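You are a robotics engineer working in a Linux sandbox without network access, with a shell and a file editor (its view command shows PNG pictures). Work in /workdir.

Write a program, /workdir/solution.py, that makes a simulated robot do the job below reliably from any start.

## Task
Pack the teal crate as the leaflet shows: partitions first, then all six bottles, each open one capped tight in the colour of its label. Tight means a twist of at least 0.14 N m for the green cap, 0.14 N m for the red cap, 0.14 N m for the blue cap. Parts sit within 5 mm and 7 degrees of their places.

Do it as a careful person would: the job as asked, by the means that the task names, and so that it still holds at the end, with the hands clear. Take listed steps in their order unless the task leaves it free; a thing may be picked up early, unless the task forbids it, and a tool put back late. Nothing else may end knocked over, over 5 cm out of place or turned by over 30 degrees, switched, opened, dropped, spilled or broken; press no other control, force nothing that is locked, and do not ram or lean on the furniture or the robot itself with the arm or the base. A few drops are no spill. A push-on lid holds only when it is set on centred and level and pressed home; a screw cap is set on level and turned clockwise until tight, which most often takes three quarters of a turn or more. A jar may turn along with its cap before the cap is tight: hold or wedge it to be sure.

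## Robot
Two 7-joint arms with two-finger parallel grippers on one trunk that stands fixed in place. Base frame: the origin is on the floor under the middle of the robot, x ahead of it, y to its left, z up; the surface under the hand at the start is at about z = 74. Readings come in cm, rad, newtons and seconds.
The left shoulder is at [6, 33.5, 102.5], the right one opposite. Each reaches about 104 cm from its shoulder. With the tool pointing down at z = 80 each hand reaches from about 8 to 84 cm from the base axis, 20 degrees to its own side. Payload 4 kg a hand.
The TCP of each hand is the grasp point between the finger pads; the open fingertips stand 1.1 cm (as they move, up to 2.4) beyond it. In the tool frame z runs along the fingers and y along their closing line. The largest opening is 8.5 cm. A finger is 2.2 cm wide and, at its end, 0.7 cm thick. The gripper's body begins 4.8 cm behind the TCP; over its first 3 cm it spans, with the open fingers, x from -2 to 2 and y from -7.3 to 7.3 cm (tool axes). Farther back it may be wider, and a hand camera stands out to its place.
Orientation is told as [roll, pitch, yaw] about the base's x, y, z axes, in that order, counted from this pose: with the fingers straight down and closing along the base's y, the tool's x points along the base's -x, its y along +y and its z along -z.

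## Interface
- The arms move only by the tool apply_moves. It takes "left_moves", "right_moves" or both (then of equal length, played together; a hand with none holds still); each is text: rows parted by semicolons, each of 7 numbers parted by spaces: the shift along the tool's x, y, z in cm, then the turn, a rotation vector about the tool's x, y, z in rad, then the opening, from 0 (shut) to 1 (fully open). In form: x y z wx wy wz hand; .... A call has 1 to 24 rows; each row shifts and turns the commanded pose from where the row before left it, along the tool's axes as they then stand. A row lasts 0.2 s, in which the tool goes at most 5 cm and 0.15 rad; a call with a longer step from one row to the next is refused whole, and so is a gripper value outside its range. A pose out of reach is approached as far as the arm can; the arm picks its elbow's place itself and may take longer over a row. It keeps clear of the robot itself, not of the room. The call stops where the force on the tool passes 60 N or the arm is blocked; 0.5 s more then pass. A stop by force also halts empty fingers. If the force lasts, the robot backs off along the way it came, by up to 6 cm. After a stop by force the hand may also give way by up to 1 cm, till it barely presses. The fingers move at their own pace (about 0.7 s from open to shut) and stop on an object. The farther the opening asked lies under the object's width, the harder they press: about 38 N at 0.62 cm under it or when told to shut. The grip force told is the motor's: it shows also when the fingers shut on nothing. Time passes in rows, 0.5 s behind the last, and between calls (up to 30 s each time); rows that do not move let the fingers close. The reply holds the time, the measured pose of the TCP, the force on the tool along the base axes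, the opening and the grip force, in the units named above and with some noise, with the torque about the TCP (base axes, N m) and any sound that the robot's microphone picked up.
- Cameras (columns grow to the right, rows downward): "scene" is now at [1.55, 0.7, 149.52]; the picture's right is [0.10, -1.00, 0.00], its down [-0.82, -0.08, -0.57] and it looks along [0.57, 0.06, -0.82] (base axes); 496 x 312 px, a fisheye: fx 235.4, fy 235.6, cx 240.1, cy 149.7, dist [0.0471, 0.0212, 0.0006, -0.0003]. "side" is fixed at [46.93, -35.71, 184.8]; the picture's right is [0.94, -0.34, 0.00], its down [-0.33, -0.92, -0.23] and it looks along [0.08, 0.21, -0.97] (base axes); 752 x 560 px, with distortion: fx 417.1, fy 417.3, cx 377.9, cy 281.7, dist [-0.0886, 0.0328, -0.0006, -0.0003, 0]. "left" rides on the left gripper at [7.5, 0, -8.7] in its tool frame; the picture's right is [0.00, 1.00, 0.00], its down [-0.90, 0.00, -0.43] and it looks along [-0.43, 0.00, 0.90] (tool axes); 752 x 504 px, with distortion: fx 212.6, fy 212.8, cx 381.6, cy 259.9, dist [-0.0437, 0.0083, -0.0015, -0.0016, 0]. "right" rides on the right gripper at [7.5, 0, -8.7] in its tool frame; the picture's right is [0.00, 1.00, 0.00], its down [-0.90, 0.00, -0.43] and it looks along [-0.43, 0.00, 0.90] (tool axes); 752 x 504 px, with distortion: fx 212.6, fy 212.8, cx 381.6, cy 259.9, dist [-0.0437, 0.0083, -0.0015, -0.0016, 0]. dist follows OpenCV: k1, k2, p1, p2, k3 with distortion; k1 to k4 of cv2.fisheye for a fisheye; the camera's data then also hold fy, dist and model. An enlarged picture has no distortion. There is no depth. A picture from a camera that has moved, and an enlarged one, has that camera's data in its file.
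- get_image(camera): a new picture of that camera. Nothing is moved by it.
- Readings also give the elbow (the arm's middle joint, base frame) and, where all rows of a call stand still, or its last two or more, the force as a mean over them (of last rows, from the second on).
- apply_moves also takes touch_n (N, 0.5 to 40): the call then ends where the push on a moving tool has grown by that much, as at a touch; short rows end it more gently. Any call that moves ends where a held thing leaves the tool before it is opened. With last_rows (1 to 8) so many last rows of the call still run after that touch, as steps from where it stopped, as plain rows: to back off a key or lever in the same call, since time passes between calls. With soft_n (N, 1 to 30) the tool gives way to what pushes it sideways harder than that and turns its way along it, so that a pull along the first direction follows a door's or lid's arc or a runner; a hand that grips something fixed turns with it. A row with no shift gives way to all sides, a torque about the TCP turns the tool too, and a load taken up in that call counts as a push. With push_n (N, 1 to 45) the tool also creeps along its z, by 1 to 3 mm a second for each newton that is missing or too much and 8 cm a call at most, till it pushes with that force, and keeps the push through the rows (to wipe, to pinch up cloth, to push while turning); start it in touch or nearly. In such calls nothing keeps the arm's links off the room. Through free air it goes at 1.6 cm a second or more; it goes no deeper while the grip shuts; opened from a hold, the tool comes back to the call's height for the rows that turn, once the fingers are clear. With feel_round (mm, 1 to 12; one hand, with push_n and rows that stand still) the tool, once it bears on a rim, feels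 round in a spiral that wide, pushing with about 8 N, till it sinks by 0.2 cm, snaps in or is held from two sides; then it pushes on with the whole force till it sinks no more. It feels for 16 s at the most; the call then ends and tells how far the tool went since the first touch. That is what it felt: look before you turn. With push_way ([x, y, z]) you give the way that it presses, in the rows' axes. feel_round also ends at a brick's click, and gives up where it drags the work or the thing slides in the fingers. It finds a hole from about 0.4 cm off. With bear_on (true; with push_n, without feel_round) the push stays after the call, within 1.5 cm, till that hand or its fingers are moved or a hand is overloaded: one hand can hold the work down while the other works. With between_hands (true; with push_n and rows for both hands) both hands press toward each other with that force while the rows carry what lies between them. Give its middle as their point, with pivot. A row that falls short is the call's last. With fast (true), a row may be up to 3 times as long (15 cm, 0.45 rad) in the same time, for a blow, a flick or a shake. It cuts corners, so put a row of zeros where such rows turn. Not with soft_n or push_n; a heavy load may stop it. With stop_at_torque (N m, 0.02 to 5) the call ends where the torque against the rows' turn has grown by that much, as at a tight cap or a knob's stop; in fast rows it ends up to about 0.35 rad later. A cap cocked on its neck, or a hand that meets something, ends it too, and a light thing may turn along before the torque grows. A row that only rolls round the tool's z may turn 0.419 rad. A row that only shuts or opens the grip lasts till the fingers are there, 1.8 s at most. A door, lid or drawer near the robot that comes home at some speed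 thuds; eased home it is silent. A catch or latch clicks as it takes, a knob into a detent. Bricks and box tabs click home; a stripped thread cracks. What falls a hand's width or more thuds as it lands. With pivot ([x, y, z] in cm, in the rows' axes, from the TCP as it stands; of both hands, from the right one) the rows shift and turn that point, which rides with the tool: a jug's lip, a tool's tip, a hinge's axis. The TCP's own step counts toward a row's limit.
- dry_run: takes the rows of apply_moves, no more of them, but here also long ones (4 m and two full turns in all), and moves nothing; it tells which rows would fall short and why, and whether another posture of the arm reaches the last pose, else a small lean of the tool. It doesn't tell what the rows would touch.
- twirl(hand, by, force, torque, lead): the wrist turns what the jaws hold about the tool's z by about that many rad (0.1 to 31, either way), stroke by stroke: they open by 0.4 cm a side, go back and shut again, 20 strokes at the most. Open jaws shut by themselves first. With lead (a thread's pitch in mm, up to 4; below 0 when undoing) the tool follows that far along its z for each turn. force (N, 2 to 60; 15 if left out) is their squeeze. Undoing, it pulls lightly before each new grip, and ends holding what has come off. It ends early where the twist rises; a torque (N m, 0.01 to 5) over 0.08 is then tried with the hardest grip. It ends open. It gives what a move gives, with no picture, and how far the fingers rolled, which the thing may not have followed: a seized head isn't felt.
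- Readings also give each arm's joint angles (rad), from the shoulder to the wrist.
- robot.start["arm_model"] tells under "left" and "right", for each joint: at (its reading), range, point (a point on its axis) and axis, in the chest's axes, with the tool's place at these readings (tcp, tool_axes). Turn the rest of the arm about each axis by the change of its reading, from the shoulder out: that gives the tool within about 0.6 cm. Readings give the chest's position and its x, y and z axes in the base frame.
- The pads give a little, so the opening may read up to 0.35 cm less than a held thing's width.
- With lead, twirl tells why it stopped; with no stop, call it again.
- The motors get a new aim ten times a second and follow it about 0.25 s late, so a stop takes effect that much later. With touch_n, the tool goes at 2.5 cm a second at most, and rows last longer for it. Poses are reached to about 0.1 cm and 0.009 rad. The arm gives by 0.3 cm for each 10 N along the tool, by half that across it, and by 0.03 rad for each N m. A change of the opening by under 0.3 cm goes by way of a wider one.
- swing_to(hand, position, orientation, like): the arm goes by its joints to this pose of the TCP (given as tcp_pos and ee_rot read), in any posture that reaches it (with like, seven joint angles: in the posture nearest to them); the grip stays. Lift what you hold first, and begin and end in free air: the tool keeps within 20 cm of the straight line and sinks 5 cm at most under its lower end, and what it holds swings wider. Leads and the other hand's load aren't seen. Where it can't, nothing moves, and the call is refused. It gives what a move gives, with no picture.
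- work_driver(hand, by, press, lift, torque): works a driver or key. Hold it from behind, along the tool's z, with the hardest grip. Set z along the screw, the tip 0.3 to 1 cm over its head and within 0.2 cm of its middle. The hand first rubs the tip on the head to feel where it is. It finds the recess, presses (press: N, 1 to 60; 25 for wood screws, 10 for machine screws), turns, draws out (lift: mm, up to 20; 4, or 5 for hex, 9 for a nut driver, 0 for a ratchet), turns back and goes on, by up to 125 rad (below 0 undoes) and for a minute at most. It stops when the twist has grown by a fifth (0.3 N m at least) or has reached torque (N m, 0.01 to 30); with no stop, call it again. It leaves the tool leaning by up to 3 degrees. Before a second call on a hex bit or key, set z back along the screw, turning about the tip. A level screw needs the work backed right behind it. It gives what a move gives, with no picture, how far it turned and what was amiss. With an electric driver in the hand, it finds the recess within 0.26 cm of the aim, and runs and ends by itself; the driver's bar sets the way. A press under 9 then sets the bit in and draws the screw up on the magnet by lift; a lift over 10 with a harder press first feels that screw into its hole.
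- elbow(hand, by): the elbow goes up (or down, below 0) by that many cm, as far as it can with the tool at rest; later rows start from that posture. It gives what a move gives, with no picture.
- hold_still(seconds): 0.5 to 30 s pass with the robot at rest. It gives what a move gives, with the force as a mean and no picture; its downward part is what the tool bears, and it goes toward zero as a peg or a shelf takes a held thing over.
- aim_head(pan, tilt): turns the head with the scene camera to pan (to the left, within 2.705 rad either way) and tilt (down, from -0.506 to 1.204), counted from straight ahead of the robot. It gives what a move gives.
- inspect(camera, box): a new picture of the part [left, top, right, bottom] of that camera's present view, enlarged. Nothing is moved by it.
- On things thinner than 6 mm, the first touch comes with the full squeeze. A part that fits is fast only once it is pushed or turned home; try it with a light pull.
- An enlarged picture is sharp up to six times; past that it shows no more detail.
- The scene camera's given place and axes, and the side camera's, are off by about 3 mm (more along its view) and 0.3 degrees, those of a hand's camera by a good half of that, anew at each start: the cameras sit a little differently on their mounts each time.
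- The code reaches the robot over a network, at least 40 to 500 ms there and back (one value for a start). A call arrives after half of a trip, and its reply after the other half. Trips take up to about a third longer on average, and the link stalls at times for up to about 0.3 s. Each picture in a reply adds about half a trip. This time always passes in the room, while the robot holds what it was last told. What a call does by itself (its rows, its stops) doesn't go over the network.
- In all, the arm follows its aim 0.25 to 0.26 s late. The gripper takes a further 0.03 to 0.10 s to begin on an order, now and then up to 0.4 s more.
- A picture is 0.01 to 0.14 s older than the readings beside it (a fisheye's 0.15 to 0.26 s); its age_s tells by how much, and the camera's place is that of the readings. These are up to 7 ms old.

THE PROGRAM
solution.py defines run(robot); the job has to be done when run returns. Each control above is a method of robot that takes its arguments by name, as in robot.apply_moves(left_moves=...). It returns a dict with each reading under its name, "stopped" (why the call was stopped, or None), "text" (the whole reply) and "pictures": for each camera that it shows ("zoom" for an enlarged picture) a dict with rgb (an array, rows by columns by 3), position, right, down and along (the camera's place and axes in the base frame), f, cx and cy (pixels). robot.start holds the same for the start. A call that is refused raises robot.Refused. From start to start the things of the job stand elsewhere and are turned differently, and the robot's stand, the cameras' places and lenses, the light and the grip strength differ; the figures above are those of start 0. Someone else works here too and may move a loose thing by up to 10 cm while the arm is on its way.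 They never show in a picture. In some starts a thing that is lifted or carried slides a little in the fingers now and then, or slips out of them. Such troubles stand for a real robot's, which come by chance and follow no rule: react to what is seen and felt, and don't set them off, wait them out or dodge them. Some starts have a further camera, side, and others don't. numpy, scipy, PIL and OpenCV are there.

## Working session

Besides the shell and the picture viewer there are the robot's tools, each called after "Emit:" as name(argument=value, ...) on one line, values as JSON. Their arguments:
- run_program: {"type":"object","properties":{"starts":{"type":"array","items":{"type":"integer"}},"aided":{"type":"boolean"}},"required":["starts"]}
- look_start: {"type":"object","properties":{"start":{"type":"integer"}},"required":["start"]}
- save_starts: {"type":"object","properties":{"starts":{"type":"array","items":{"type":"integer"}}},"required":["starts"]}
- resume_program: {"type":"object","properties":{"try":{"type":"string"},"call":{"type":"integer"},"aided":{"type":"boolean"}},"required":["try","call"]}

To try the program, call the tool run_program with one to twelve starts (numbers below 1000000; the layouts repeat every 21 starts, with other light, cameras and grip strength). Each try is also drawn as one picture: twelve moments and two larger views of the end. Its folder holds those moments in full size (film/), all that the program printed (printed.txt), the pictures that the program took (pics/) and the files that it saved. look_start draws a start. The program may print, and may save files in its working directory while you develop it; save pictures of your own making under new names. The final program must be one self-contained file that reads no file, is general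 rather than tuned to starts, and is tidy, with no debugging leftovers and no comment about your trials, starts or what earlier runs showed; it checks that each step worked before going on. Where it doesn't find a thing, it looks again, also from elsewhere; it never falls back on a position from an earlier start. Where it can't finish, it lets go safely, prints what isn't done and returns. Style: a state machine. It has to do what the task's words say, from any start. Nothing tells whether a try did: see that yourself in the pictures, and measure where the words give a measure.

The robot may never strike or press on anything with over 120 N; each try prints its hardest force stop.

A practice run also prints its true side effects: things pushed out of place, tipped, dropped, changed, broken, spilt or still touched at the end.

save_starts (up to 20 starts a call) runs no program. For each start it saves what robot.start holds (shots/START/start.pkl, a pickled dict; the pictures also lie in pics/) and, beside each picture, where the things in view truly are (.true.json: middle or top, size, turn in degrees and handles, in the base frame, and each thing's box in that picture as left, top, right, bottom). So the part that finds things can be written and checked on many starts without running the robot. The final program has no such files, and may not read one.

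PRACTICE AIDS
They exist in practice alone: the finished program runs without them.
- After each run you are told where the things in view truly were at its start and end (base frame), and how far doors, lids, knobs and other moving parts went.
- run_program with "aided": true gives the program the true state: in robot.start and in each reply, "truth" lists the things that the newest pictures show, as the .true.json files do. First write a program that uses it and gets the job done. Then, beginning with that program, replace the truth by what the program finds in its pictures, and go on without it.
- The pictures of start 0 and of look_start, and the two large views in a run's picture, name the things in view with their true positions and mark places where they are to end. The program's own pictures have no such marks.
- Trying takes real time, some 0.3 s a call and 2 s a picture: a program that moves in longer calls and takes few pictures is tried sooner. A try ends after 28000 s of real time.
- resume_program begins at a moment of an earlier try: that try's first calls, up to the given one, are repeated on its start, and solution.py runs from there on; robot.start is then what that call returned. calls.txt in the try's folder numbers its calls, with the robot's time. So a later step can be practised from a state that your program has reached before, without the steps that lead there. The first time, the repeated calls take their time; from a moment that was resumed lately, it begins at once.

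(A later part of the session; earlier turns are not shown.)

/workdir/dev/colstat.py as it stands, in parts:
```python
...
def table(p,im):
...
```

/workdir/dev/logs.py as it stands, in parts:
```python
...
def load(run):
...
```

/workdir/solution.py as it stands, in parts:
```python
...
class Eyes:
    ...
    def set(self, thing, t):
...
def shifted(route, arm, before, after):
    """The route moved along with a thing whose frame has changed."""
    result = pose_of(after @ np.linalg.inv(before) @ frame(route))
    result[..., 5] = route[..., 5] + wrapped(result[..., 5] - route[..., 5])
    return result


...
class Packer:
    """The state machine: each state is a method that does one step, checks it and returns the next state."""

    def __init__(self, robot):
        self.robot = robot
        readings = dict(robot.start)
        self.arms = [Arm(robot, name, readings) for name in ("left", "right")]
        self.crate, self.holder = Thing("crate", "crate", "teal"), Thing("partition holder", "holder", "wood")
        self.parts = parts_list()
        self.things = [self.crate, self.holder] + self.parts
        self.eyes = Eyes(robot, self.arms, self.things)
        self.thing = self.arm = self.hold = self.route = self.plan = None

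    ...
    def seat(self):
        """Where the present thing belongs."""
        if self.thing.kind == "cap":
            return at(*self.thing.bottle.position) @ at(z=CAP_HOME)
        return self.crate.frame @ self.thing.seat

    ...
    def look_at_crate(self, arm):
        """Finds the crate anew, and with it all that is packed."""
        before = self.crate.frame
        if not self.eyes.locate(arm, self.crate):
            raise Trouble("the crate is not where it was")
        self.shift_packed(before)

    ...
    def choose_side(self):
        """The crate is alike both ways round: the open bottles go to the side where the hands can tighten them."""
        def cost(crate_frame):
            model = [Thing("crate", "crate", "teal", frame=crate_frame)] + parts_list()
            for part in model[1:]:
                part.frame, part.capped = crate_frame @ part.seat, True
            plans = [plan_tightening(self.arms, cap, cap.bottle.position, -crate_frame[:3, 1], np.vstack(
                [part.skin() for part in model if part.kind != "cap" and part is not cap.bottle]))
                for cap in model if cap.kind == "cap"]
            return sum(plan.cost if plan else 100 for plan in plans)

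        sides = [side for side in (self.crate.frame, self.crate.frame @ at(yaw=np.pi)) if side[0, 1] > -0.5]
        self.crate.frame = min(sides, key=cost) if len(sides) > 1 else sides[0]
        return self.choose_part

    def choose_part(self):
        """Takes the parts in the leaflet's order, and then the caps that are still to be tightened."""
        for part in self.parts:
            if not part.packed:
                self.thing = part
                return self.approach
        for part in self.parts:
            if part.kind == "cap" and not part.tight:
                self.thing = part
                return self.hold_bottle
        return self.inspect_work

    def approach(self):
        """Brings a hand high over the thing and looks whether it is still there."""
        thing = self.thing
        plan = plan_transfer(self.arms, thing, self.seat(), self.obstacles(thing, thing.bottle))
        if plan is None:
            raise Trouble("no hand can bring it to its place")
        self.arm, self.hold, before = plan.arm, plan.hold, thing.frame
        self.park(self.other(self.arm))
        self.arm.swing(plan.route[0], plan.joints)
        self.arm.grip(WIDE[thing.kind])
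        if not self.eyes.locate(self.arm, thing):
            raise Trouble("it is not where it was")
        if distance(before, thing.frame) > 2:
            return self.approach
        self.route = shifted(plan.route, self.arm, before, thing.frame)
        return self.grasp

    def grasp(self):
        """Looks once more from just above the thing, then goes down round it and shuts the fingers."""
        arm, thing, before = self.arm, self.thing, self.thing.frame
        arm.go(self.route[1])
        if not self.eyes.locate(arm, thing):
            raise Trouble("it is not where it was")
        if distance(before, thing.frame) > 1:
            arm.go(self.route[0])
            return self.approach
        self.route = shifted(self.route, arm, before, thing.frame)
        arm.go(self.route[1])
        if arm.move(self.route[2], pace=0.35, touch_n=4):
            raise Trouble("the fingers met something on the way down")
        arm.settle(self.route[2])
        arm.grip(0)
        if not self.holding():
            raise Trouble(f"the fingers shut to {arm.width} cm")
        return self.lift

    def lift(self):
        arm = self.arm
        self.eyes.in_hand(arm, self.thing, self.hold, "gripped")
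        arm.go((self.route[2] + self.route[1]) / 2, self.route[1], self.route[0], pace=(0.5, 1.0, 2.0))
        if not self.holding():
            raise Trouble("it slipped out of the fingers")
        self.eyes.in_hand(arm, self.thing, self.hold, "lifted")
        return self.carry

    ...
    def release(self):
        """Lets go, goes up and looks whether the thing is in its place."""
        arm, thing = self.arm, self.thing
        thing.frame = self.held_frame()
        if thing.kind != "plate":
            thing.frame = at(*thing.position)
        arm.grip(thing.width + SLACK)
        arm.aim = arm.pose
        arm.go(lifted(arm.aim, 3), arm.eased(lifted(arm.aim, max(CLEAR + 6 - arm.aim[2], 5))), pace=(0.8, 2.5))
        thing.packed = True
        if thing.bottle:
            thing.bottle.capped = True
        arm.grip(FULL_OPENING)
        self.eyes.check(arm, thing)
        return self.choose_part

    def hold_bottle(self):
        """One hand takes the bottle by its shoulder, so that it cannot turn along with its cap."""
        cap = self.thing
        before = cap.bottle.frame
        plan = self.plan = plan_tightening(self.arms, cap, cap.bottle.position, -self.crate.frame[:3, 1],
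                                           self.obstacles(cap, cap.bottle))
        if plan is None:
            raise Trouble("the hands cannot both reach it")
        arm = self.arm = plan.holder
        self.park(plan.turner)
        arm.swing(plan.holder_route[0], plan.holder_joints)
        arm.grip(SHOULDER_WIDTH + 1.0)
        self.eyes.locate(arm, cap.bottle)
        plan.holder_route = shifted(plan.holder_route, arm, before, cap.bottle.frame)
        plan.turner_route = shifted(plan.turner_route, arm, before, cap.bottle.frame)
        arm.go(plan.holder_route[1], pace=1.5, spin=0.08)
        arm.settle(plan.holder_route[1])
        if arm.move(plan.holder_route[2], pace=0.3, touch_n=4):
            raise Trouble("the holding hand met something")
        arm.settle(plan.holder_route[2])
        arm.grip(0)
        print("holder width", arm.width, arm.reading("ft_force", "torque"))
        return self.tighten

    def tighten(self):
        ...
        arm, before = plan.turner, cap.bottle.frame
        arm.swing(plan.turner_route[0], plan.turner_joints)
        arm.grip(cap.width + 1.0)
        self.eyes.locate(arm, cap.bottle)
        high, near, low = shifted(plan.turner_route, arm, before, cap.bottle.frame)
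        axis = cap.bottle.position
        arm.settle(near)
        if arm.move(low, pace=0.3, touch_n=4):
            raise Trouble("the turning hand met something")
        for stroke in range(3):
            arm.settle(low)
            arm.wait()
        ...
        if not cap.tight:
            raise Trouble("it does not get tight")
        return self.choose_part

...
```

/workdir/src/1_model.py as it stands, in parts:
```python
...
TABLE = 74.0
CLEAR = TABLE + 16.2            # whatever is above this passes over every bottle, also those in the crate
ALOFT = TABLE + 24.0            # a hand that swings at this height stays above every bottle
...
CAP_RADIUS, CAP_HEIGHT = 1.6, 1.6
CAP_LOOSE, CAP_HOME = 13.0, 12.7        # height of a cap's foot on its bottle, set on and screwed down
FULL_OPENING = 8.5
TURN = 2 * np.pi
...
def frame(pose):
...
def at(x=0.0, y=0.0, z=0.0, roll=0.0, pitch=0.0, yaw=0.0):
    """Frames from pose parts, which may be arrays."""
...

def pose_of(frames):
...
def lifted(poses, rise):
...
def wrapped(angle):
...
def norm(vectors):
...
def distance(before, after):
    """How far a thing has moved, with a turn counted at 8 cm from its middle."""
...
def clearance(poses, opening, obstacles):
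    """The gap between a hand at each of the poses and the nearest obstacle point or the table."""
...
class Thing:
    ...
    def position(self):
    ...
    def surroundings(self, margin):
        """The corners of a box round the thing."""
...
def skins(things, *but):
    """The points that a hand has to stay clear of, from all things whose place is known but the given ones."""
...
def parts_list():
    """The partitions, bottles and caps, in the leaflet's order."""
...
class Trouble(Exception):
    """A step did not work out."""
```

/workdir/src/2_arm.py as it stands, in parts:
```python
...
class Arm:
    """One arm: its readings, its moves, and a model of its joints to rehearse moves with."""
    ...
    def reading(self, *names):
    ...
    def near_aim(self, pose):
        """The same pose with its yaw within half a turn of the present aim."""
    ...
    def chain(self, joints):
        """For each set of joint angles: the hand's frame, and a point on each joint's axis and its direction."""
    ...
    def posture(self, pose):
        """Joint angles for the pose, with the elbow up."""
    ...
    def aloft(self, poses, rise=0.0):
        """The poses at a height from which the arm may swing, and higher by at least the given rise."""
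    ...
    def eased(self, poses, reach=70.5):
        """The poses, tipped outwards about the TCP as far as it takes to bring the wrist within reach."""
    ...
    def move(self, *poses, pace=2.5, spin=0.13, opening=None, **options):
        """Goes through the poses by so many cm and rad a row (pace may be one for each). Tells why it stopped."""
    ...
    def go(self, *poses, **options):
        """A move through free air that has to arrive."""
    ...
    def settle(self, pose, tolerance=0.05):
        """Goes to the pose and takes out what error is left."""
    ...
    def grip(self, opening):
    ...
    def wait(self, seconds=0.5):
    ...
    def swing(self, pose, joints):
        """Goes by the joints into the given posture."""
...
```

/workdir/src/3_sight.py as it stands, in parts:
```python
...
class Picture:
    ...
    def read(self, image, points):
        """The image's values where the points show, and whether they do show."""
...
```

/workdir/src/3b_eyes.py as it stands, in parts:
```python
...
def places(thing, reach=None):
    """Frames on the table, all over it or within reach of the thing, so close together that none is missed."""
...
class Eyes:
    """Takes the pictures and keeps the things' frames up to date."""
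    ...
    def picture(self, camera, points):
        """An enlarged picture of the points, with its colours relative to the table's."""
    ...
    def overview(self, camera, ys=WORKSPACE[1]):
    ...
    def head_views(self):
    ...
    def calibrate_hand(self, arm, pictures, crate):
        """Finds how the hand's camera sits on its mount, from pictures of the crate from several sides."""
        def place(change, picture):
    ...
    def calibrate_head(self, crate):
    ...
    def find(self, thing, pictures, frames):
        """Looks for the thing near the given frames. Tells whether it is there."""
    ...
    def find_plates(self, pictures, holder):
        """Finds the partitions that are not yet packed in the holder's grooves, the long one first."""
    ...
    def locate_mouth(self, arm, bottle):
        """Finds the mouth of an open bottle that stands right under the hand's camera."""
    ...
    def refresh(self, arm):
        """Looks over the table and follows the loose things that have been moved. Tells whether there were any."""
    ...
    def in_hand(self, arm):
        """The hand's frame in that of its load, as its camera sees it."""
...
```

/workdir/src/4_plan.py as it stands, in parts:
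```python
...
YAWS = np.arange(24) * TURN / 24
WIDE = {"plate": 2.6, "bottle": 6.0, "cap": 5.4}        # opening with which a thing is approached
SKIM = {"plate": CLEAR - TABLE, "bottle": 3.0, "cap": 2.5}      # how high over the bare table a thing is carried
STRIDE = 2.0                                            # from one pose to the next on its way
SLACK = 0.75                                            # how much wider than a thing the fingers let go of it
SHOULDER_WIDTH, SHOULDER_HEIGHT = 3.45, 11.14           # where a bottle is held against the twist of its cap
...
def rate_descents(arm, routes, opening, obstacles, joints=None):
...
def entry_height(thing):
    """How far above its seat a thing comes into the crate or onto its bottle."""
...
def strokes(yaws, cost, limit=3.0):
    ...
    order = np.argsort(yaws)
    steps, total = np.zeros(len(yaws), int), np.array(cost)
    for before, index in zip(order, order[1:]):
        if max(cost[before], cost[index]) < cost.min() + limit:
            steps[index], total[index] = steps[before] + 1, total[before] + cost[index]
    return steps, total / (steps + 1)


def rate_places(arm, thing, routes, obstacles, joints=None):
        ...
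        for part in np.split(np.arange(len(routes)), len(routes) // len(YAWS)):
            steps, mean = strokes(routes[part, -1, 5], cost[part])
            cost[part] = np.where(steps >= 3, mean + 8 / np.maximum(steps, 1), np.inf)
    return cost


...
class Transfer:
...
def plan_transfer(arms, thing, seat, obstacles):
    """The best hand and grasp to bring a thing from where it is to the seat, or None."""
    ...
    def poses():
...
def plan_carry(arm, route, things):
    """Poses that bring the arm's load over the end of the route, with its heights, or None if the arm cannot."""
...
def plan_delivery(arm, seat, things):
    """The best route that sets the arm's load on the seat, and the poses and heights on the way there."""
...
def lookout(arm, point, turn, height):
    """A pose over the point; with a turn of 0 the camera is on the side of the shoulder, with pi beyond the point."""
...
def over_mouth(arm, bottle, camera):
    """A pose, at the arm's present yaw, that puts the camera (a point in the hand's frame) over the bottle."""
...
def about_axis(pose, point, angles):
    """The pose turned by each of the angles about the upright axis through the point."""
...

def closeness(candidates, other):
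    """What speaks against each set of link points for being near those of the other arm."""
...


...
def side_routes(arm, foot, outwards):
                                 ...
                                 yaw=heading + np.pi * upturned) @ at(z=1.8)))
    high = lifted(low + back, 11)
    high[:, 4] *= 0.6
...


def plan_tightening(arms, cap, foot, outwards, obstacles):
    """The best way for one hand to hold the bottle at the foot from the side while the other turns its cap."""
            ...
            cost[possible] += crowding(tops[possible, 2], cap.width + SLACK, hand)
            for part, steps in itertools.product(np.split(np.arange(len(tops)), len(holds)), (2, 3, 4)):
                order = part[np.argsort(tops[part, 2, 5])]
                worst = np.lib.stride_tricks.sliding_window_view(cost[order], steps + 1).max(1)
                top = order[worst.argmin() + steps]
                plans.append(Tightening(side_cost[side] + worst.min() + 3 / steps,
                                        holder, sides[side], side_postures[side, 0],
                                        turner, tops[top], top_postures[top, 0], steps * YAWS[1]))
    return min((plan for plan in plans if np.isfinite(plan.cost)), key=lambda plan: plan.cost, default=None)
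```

```bash
cd /workdir && cat > src/5_job.py <<'E'

# --------------------------------------------------------------------------------------------------- job

TRIES = 6                       # for each thing
SNUG = 0.33                     # N m: the twist at which a cap counts as tight, well over the 0.14 asked for
NOTABLE = {"plate": 0.2, "bottle": 0.3, "cap": 0.12}        # a slide in the fingers that is more than noise
FEELERS = ((0, 0), (0, 0), (1, 0), (-1, 0), (0, 1), (0, -1), (2, 0), (-2, 0))       # offsets to try after a bump
LOOKOUTS = ((52, 14), (50, 42), (70, 30), (66, 4))          # spots for the left hand to search from


def shifted(route, before, after):
    """The route moved along with a thing whose frame has changed."""
    result = pose_of(after @ np.linalg.inv(before) @ frame(route))
    result[..., 5] = route[..., 5] + wrapped(result[..., 5] - route[..., 5])
    return result


class Packer:
    """The state machine: each state is a method that does one step, checks it and returns the next state."""

    def __init__(self, robot):
        readings = dict(robot.start)
        self.arms = [Arm(robot, name, readings) for name in ("left", "right")]
        self.crate, self.holder = Thing("crate", "crate", "teal"), Thing("partition holder", "holder", "wood")
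        self.parts = parts_list()
        self.things = [Thing("leaflet", "leaflet", "paper"), self.crate] + self.parts + [self.holder]
        self.eyes = Eyes(robot, self.arms, self.things)
        self.thing, self.arm = self.crate, self.arms[0]     # what is being worked on, and by which arm
        self.plan = self.route = self.pick_route = self.first_sight = None
        self.bumps = 0

    def run(self):
        state = self.survey
        for _ in range(600):
            try:
                state = state()
            except Exception as trouble:
                print(f"Trouble with the {self.thing.name}: {trouble}")
                self.thing.failures += 1
                state = self.recover if self.thing.failures < TRIES else None
            if state is None:
                break
        self.finish()

    # Moving about

    def other(self, arm):
        return self.arms[arm is self.arms[0]]

    def nearer_arm(self, thing):
        return min(self.arms, key=lambda arm: norm(thing.position - arm.shoulder))

    def travel(self, arm, pose, joints=None):
        """Takes an empty hand to the pose by a swing high over the table."""
        high = arm.aloft(pose)
        joints = arm.posture(high) if joints is None else joints
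        if arm.aim[2] < ALOFT - 1:
            arm.go(arm.aloft(arm.aim))
        between = pose_of(arm.chain(np.linspace(arm.joints, joints, 12)[1:-1])[0])
        if clearance(between, arm.opening, skins(self.things)).min() < 1:
            arm.swing(arm.rest, arm.rest_joints)
        arm.swing(high, joints)
        if pose[2] < high[2] - 0.1:
            arm.go(arm.near_aim(pose))

    def park(self, arm):
        if norm(arm.aim - arm.rest) > 0.1:
            self.travel(arm, arm.rest, arm.rest_joints)
        if arm.opening < FULL_OPENING:
            arm.grip(FULL_OPENING)

    def look_down_on(self, thing, turn=1.5):
        """Brings the nearer hand over the thing, for a clear view of it."""
        arm = self.arm = self.nearer_arm(thing)
        self.park(self.other(arm))
        self.travel(arm, lookout(arm, thing.position, (arm.side * turn) % TURN, 26))
        arm.grip(FULL_OPENING)
        return arm

    def withdraw(self, arm):
        """Lets go and takes the hand straight out from between the things."""
        arm.load, arm.aim = None, arm.pose
        if arm.aim[2] < ALOFT - 1:
            arm.grip(min(arm.width + SLACK, FULL_OPENING))
            arm.aim, wrist = arm.pose, frame(arm.pose)[:3, 2]
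            if wrist[2] < 0.4:
                arm.go(arm.aim + (*4.5 * wrist[:2], 0, 0, 0, 0), pace=0.8)
            arm.go(lifted(arm.aim, 3), arm.aloft(arm.aim, 4), pace=(0.8, 2.5))
        arm.grip(FULL_OPENING)

    def put_back(self, arm):
        """Sets the load down where it was taken from."""
        way = plan_carry(arm, self.pick_route, self.things)
        if way:
            arm.go(*way[0], pace=STRIDE)
        else:
            arm.go(arm.eased(lifted(arm.aim, max(CLEAR - arm.load.position[2], 0))),
                   arm.eased(lifted(self.pick_route[2], CLEAR - TABLE)))
        if not arm.move(self.pick_route[1], pace=0.5, touch_n=4):
            arm.move(lifted(self.pick_route[2], -0.5), pace=0.25, touch_n=3)

    # Looking

    def locate(self, thing, arm=None):
        """Finds a thing close to where it is thought to be. Tells its frame before."""
        before = thing.frame
        if not self.eyes.locate(arm or self.arm, thing):
            raise Trouble(f"the {thing.name} is not where it was")
        if thing.bottle and thing.packed:
            thing.bottle.frame = at(*thing.position[:2], thing.bottle.position[2])
        return before

    def search(self, wanted):
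        """Looks for all loose things all over the table, and from more spots as long as a wanted one is missing."""
        pictures = self.eyes.head_views() + [self.eyes.overview(arm.name) for arm in self.arms]
        missing = [thing for thing in self.things if thing.kind != "plate" and not thing.packed]
        for (x, y), arm in itertools.product(LOOKOUTS, self.arms):
            missing = [thing for thing in missing if not self.eyes.find(thing, pictures, places(thing))]
            if not set(missing) & set(wanted):
                break
            self.park(self.other(arm))
            self.travel(arm, lookout(arm, np.array([x, y * arm.side]), np.pi + 1.6 * arm.side, 36))
            pictures = pictures[-2:] + [self.eyes.overview(arm.name)]
        return missing

    def seat(self):
        """Where the present thing belongs."""
        if self.thing.bottle:
            return at(*self.thing.bottle.position) @ at(z=CAP_HOME)
        return self.crate.frame @ self.thing.seat

    def check_load(self):
        """Checks that the load is still in the fingers, and follows it where it has slid."""
        arm = self.arm
        if not arm.holding:
            raise Trouble("it slipped out of the fingers")
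        slide = self.eyes.in_hand(arm) @ np.linalg.inv(self.first_sight)
        if norm(slide[:3, 3]) > 1.2:
            raise Trouble("it has slid too far in the fingers")
        arm.hold = slide @ self.plan.hold if norm(slide[:3, 3]) > NOTABLE[arm.load.kind] else self.plan.hold
        arm.load.frame = frame(arm.pose) @ np.linalg.inv(arm.hold)

    # States that prepare the job

    def survey(self):
        """Gets the arms out of the head's view and finds the crate."""
        for arm in self.arms:
            self.park(arm)
        if self.crate in self.search([self.crate]):
            raise Trouble("it is nowhere to be seen")
        return self.calibrate

    def calibrate(self):
        """Learns how the cameras sit on their mounts, from views of the crate from several sides."""
        for arm in self.arms:
            pictures = []
            for turn, height in ((0.7, 28), (2.2, 19), (4.1, 28), (5.6, 19))[::-arm.side]:
                self.travel(arm, lookout(arm, self.crate.position, turn, height))
                if not pictures:
                    self.locate(self.crate, arm)
                pictures.append(self.eyes.picture(arm.name, self.crate.surroundings(1.5)))
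            self.eyes.calibrate_hand(arm, pictures, self.crate)
            self.park(arm)
        self.eyes.calibrate_head(self.crate)
        return self.choose_side

    def choose_side(self):
        """The crate is alike both ways round: the open bottles go to the side where the hands can tighten them."""
        def cost(side):
            model = [Thing("crate", "crate", "teal", frame=side)] + parts_list()
            for part in model[1:]:
                part.frame, part.capped = side @ part.seat, True
            fixed = [thing for thing in model + self.things[:1] if thing.kind != "cap"]
            plans = [plan_tightening(self.arms, cap, cap.bottle.position, -side[:3, 1], skins(fixed, cap.bottle))
                     for cap in model if cap.kind == "cap"]
            return sum(plan.cost if plan else 100 for plan in plans)

        self.search([thing for thing in self.things if thing.kind not in ("leaflet", "plate")])
        sides = [side for side in (self.crate.frame, self.crate.frame @ at(yaw=np.pi)) if side[0, 1] > -0.5]
        self.crate.frame = min(sides, key=cost) if len(sides) > 1 else sides[0]
        return self.choose_part

    def choose_part(self):
        """Takes the parts in the leaflet's order, and then the caps that are still to be tightened."""
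        for self.thing in self.parts:
            if not self.thing.packed:
                return self.find_partitions if self.thing.kind == "plate" and not self.thing.base else self.approach
        for self.thing in self.parts:
            if self.thing.kind == "cap" and not self.thing.tight:
                return self.hold_bottle
        return self.inspect_work

    def find_partitions(self):
        """Finds from above how the holder is turned and which partition stands in which groove."""
        if self.holder.frame is None:
            raise Trouble("its holder is nowhere to be seen")
        arm = self.look_down_on(self.holder, 1.5 + 0.7 * (self.thing.failures % 3))
        pictures = [self.eyes.picture(arm.name, self.holder.surroundings(7))]
        if not self.eyes.find(self.holder, pictures, places(self.holder, 6)):
            raise Trouble("its holder is not where it was")
        self.eyes.find_plates([self.eyes.picture(arm.name, self.holder.surroundings(3))], self.holder)
        if self.thing.frame is None:
            raise Trouble("it is not in the holder")
        return self.approach

    # States that bring a part to its place

    def approach(self):
        """Brings a hand over the thing and looks whether it is still there."""
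        thing = self.thing
        if thing.frame is None:
            raise Trouble("it is nowhere to be seen")
        plan = self.plan = plan_transfer(self.arms, thing, self.seat(), skins(self.things, thing, thing.bottle))
        if plan is None:
            raise Trouble("no hand can bring it to its place")
        arm, before = plan.arm, thing.frame
        self.arm = arm
        self.park(self.other(arm))
        self.travel(arm, plan.route[0], plan.joints)
        if self.eyes.refresh(arm):
            return self.approach
        self.locate(thing)
        if distance(before, thing.frame) > 1.5:
            return self.approach
        self.route = shifted(plan.route, before, thing.frame)
        return self.grasp

    def grasp(self):
        """Looks once more from just above the thing, then goes down round it and shuts the fingers."""
        arm, thing = self.arm, self.thing
        arm.go(self.route[1], opening=WIDE[thing.kind])
        before = self.locate(thing)
        if distance(before, thing.frame) > 1:
            return self.approach
        self.pick_route = shifted(self.route, before, thing.frame)
        arm.go(self.pick_route[1])
        if arm.move(self.pick_route[2], pace=0.35, touch_n=4):
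            raise Trouble("the fingers met something on the way down")
        arm.settle(self.pick_route[2])
        arm.grip(0)
        arm.load, arm.hold, thing.base, self.bumps = thing, self.plan.hold, None, 0
        if not arm.holding:
            raise Trouble(f"the fingers shut to {arm.width} cm")
        return self.lift

    def lift(self):
        """Notes how the thing looks in the fingers, and lifts it off."""
        arm, (_, near, low) = self.arm, self.pick_route
        arm.wait()
        self.first_sight = self.eyes.in_hand(arm)
        arm.go(near if self.thing.kind == "plate" else lifted(low, SKIM[self.thing.kind]), pace=0.6)
        return self.carry

    def carry(self):
        """Carries the thing a stretch of its way, and looks ahead before the next one."""
        arm = self.arm
        self.check_load()
        self.eyes.refresh(arm)
        self.route, poses, heights = plan_delivery(arm, self.seat(), self.things)
        stops = [index for index in range(4, min(10, len(poses) - 5)) if heights[index:index + 2].max() < 4]
        arm.go(*poses[:stops[-1] + 1 if stops else None], pace=STRIDE + 0.1)
        return self.carry if stops else self.line_up

    def line_up(self):
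        """Looks where exactly the thing's place is, and brings it right over that."""
        arm, thing, seat, hover = self.arm, self.thing, self.seat(), self.arm.aim
        goal = frame(self.route[2]) @ np.linalg.inv(arm.hold)
        self.check_load()
        if not self.eyes.locate(arm, self.crate) and not self.eyes.refresh(arm):
            raise Trouble("the crate is not where it was")
        if distance(seat, self.seat()) > 1.2:
            return self.carry
        if thing.kind == "cap":
            arm.go(lifted(hover, 2), over_mouth(arm, thing.bottle, self.eyes.mounts[arm.name][:3, 3]), pace=2)
            self.eyes.locate_mouth(arm, thing.bottle)
            arm.go(lifted(hover, 2), hover, pace=2)
        elif thing.kind == "plate" and arm.aim[2] > self.route[1, 2] + 3:
            arm.go(shifted(lifted(self.route[1], 0.6), seat, self.seat()), pace=1.5)
            self.locate(self.crate)
        low = arm.near_aim(pose_of(self.seat() @ np.linalg.inv(seat) @ goal @ arm.hold))
        self.route = np.array([self.route[0], lifted(low, entry_height(thing) + 0.6), low])
        return self.insert

    def insert(self):
        """Lowers the thing by feel; where it bumps into something, it is lined up again a little to one side."""
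        arm, thing = self.arm, self.thing
        offset = at(yaw=self.route[2, 5])[:3, :2] @ FEELERS[self.bumps] * (0.25 if thing.kind == "bottle" else 0.17)
        _, entry, low = self.route + (*offset, 0, 0, 0)
        arm.go(lifted(entry, arm.aim[2] - entry[2]), pace=1.0)
        bumped = arm.move(entry, pace=0.4, touch_n=4)
        if not bumped:
            arm.settle(entry)
            if thing.kind == "cap":
                landed = arm.move(lifted(low, -0.2), pace=0.12, touch_n=2.5)
            else:
                bumped = arm.move(lifted(entry, -1.8), pace=0.1, touch_n=2.5 + self.bumps / 2)
                landed = bumped or arm.move(lifted(low, 0.6), lifted(low, -0.6), pace=(0.4, 0.12), touch_n=4 + self.bumps)
            if landed and arm.holding and arm.pose[2] - low[2] < (0.75 if thing.kind == "cap" else 0.6):
                return self.screw if thing.kind == "cap" else self.release
        self.bumps += 1
        arm.go(lifted(arm.aim, entry[2] + 0.7 - arm.aim[2]), pace=0.8)
        if self.bumps == len(FEELERS):
            raise Trouble("it does not go into its place")
        return self.line_up

    def screw(self):
        """Turns the cap down its thread under a light push, stroke by stroke, until the bottle turns along."""
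        arm, cap = self.arm, self.thing
        axis, start, turned, angle = cap.position, arm.pose, 0.0, 0.0
        first, last = (free_turn(arm, axis, way, skins(self.things, cap, cap.bottle)) for way in (1, -1))
        down = (-frame(start)[2, :3] * arm.TO_TOOL).tolist()
        arm.load, cap.base, cap.bottle.capped = None, self.crate, True
        while True:
            stroke = min(angle - last, 2.1 * TURN - turned)
            stopped = arm.move(*about_axis(arm.aim, axis, steps(0, -stroke)), spin=0.14, push_n=8, push_way=down)
            if stopped or abs(arm.width - cap.width) > 0.35:
                raise Trouble(f"it does not turn down: {stopped}")
            turned += stroke
            if turned > 2.05 * TURN:
                return self.release
            arm.grip(cap.width + SLACK)
            arm.aim = arm.pose
            sunk = min(start[2] - arm.aim[2], 0.3)
            arm.go(*about_axis(lifted(start, -sunk), axis, steps(angle - stroke, first)), spin=0.14)
            arm.grip(0)
            angle = first

    def release(self):
        """Lets go, goes up and looks whether the thing is in its place."""
        arm, thing = self.arm, self.thing
        self.withdraw(arm)
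        thing.frame = at(*thing.position[:2], self.seat()[2, 3]) if thing.round else self.seat()
        thing.base = self.crate
        if not self.eyes.locate(arm, thing):
            raise Trouble("it does not show in its place")
        return self.choose_part

    # States that tighten a cap

    def hold_bottle(self):
        """One hand takes the bottle by its shoulder, so that it cannot turn along with its cap."""
        cap = self.thing
        plan = self.plan = plan_tightening(self.arms, cap, cap.bottle.position, -self.crate.frame[:3, 1],
                                           skins(self.things, cap, cap.bottle))
        if plan is None:
            raise Trouble("the hands cannot both reach it")
        arm, before = plan.holder, cap.bottle.frame
        self.arm = arm
        self.park(plan.turner)
        self.travel(arm, plan.holder_route[0], plan.holder_joints)
        if self.eyes.refresh(arm):
            return self.hold_bottle
        self.locate(cap)
        plan.holder_route = shifted(plan.holder_route, before, cap.bottle.frame)
        plan.turner_route = shifted(plan.turner_route, before, cap.bottle.frame)
        arm.go(plan.holder_route[1], pace=1.5, spin=0.08, opening=SHOULDER_WIDTH + 1.0)
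        arm.settle(plan.holder_route[1])
        if arm.move(plan.holder_route[2], pace=0.3, touch_n=4):
            raise Trouble("the holding hand met something")
        arm.settle(plan.holder_route[2])
        arm.grip(0)
        if abs(arm.width - SHOULDER_WIDTH) > 0.5:
            raise Trouble(f"the holding hand shut to {arm.width} cm")
        return self.take_cap

    def take_cap(self):
        """The other hand comes down round the cap."""
        cap, plan = self.thing, self.plan
        arm, before = plan.turner, cap.bottle.frame
        self.arm = arm
        self.travel(arm, plan.turner_route[0], plan.turner_joints)
        self.locate(cap)
        self.route = shifted(plan.turner_route, before, cap.bottle.frame)
        arm.go(self.route[1], opening=cap.width + 1.0)
        arm.settle(self.route[1])
        if arm.move(self.route[2], pace=0.3, touch_n=4):
            raise Trouble("the turning hand met something")
        return self.tighten

    def tighten(self):
        """Turns the cap in small steps, with a grip light enough to slip before the thread strips."""
        arm, cap, low = self.arm, self.thing, self.route[2]
        for stroke in range(12):
            arm.settle(low)
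            arm.wait()
            rest, twists = arm.reading("torque")[2], [0.0]
            arm.grip(cap.width - 0.47 - 0.03 * min(stroke, 3))
            for pose in about_axis(low, cap.bottle.position, -np.arange(0.1, self.plan.stroke, 0.1)):
                arm.go(pose)
                arm.wait()
                twists.append(arm.reading("torque")[2] - rest)
                if min(twists[-2:]) > SNUG:
                    cap.tight = True
                    return self.let_go
            arm.grip(cap.width + SLACK)
            arm.go(*about_axis(low, cap.bottle.position, steps(arm.aim[5] - low[5], 0)), spin=0.14)
        raise Trouble("it does not get tight")

    def let_go(self):
        """Takes the turning hand away, then the holding one."""
        plan = self.plan
        self.withdraw(plan.turner)
        self.locate(self.thing)
        self.park(plan.turner)
        plan.holder.grip(SHOULDER_WIDTH + 1.0)
        plan.holder.go(plan.holder_route[1], plan.holder_route[0], pace=(0.8, 1.5), spin=0.08)
        return self.choose_part

    # States that check and mend

    def inspect_work(self):
        """Looks from above whether every bottle and cap is in its place."""
        self.thing = self.crate
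        self.look_down_on(self.crate)
        self.locate(self.crate)
        for self.thing in self.parts:
            if self.thing.round:
                self.locate(self.thing)
        return None

    def free_hands(self):
        for arm in sorted(self.arms, key=lambda arm: abs(arm.pose[4])):
            if arm.holding:
                self.put_back(arm)
            self.withdraw(arm)

    def recover(self):
        """Frees both hands after a step has failed, and looks where the present thing is now."""
        thing = self.thing
        self.free_hands()
        if thing is self.crate and not any(part.packed for part in self.parts):
            return self.survey
        missing = self.search([self.crate])
        if thing in missing or thing.packed or thing.kind == "plate" and not thing.base:
            return self.look_in_crate
        return self.choose_part

    def look_in_crate(self):
        """Looks whether the present thing has come to its place after all, and else searches for it."""
        thing = self.thing
        arm = self.look_down_on(self.crate, 0.8 + 0.7 * (thing.failures % 3))
        self.locate(self.crate)
        thing.frame, thing.base = self.seat(), self.crate
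        if not self.eyes.locate(arm, thing):
            thing.frame, thing.base, thing.tight = None, None, False
        if thing.bottle:
            thing.bottle.capped = thing.packed
        if thing.frame is None:
            self.search([thing])
        return self.choose_part

    def finish(self):
        """Leaves the hands empty and clear of the things, and tells what is not done."""
        try:
            self.free_hands()
            for arm in self.arms:
                self.park(arm)
        except Exception as trouble:
            print(f"The hands could not be parked: {trouble}")
        undone = [f"the {part.name} is not {'tight' if part.packed else 'in its place'}"
                  for part in self.parts if not part.packed or part.kind == "cap" and not part.tight]
        print("Not done: " + "; ".join(undone) if undone else "The crate is packed and the caps are tight.")


def run(robot):
    Packer(robot).run()
E
python - <<'E'
s=open('/workdir/src/4_plan.py').read()
s=s.replace('''def closeness(''','''def steps(first, last):
    """Angles from one to the other, a row apart."""
    return np.linspace(first, last, int(abs(last - first) / 0.13) + 2)[1:]


def free_turn(arm, point, way, obstacles):
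    """How far the hand can turn from where it is, the given way round the upright axis through the point."""
    arc = about_axis(arm.aim, point, way * YAWS[1:])
    routes = arc[np.minimum.outer(*[np.arange(len(arc))] * 2)]
    cost = rate_descents(arm, routes, 2 * CAP_RADIUS + SLACK, obstacles, arm.joints)[1]
    return way * YAWS[1] * np.cumprod(cost < 5).sum()


def closeness(''')
s=s.replace("high = lifted(low + back, 11)","high = lifted(low + back, 12.5)")
s=s.replace("    steps, total = np.zeros(len(yaws), int), np.array(cost)","    counts, total = np.zeros(len(yaws), int), np.array(cost)").replace("steps[index], total[index] = steps[before] + 1","counts[index], total[index] = counts[before] + 1").replace("return steps, total / (steps + 1)","return counts, total / (counts + 1)")
s=s.replace("steps, mean = strokes","counts, mean = strokes").replace("np.where(steps >= 3, mean + 8 / np.maximum(steps, 1), np.inf)","np.where(counts >= 3, mean + 8 / np.maximum(counts, 1), np.inf)")
s=s.replace("for part, steps in itertools","for part, count in itertools").replace("cost[order], steps + 1)","cost[order], count + 1)").replace("worst.argmin() + steps]","worst.argmin() + count]").replace("+ 3 / steps,","+ 3 / count,").replace("steps * YAWS[1]))","count * YAWS[1]))")
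open('/workdir/src/4_plan.py','w').write(s)
E
grep -n "steps" src/4_plan.py; cat > build.sh <<'E'
#!/bin/sh
# ./build.sh [dev files...]
cd /workdir && cat src/1_model.py src/2_arm.py src/3_sight.py src/3b_eyes.py src/4_plan.py src/5_job.py "$@" > solution.py && python -c "import ast;ast.parse(open('solution.py').read())" && wc -l solution.py
E
chmod +x build.sh; ./build.sh
```

```text
74:    """For poses round a cap: how many steps a hand can turn clockwise from each, and their mean cost."""
218:def steps(first, last):
1705 solution.py
```

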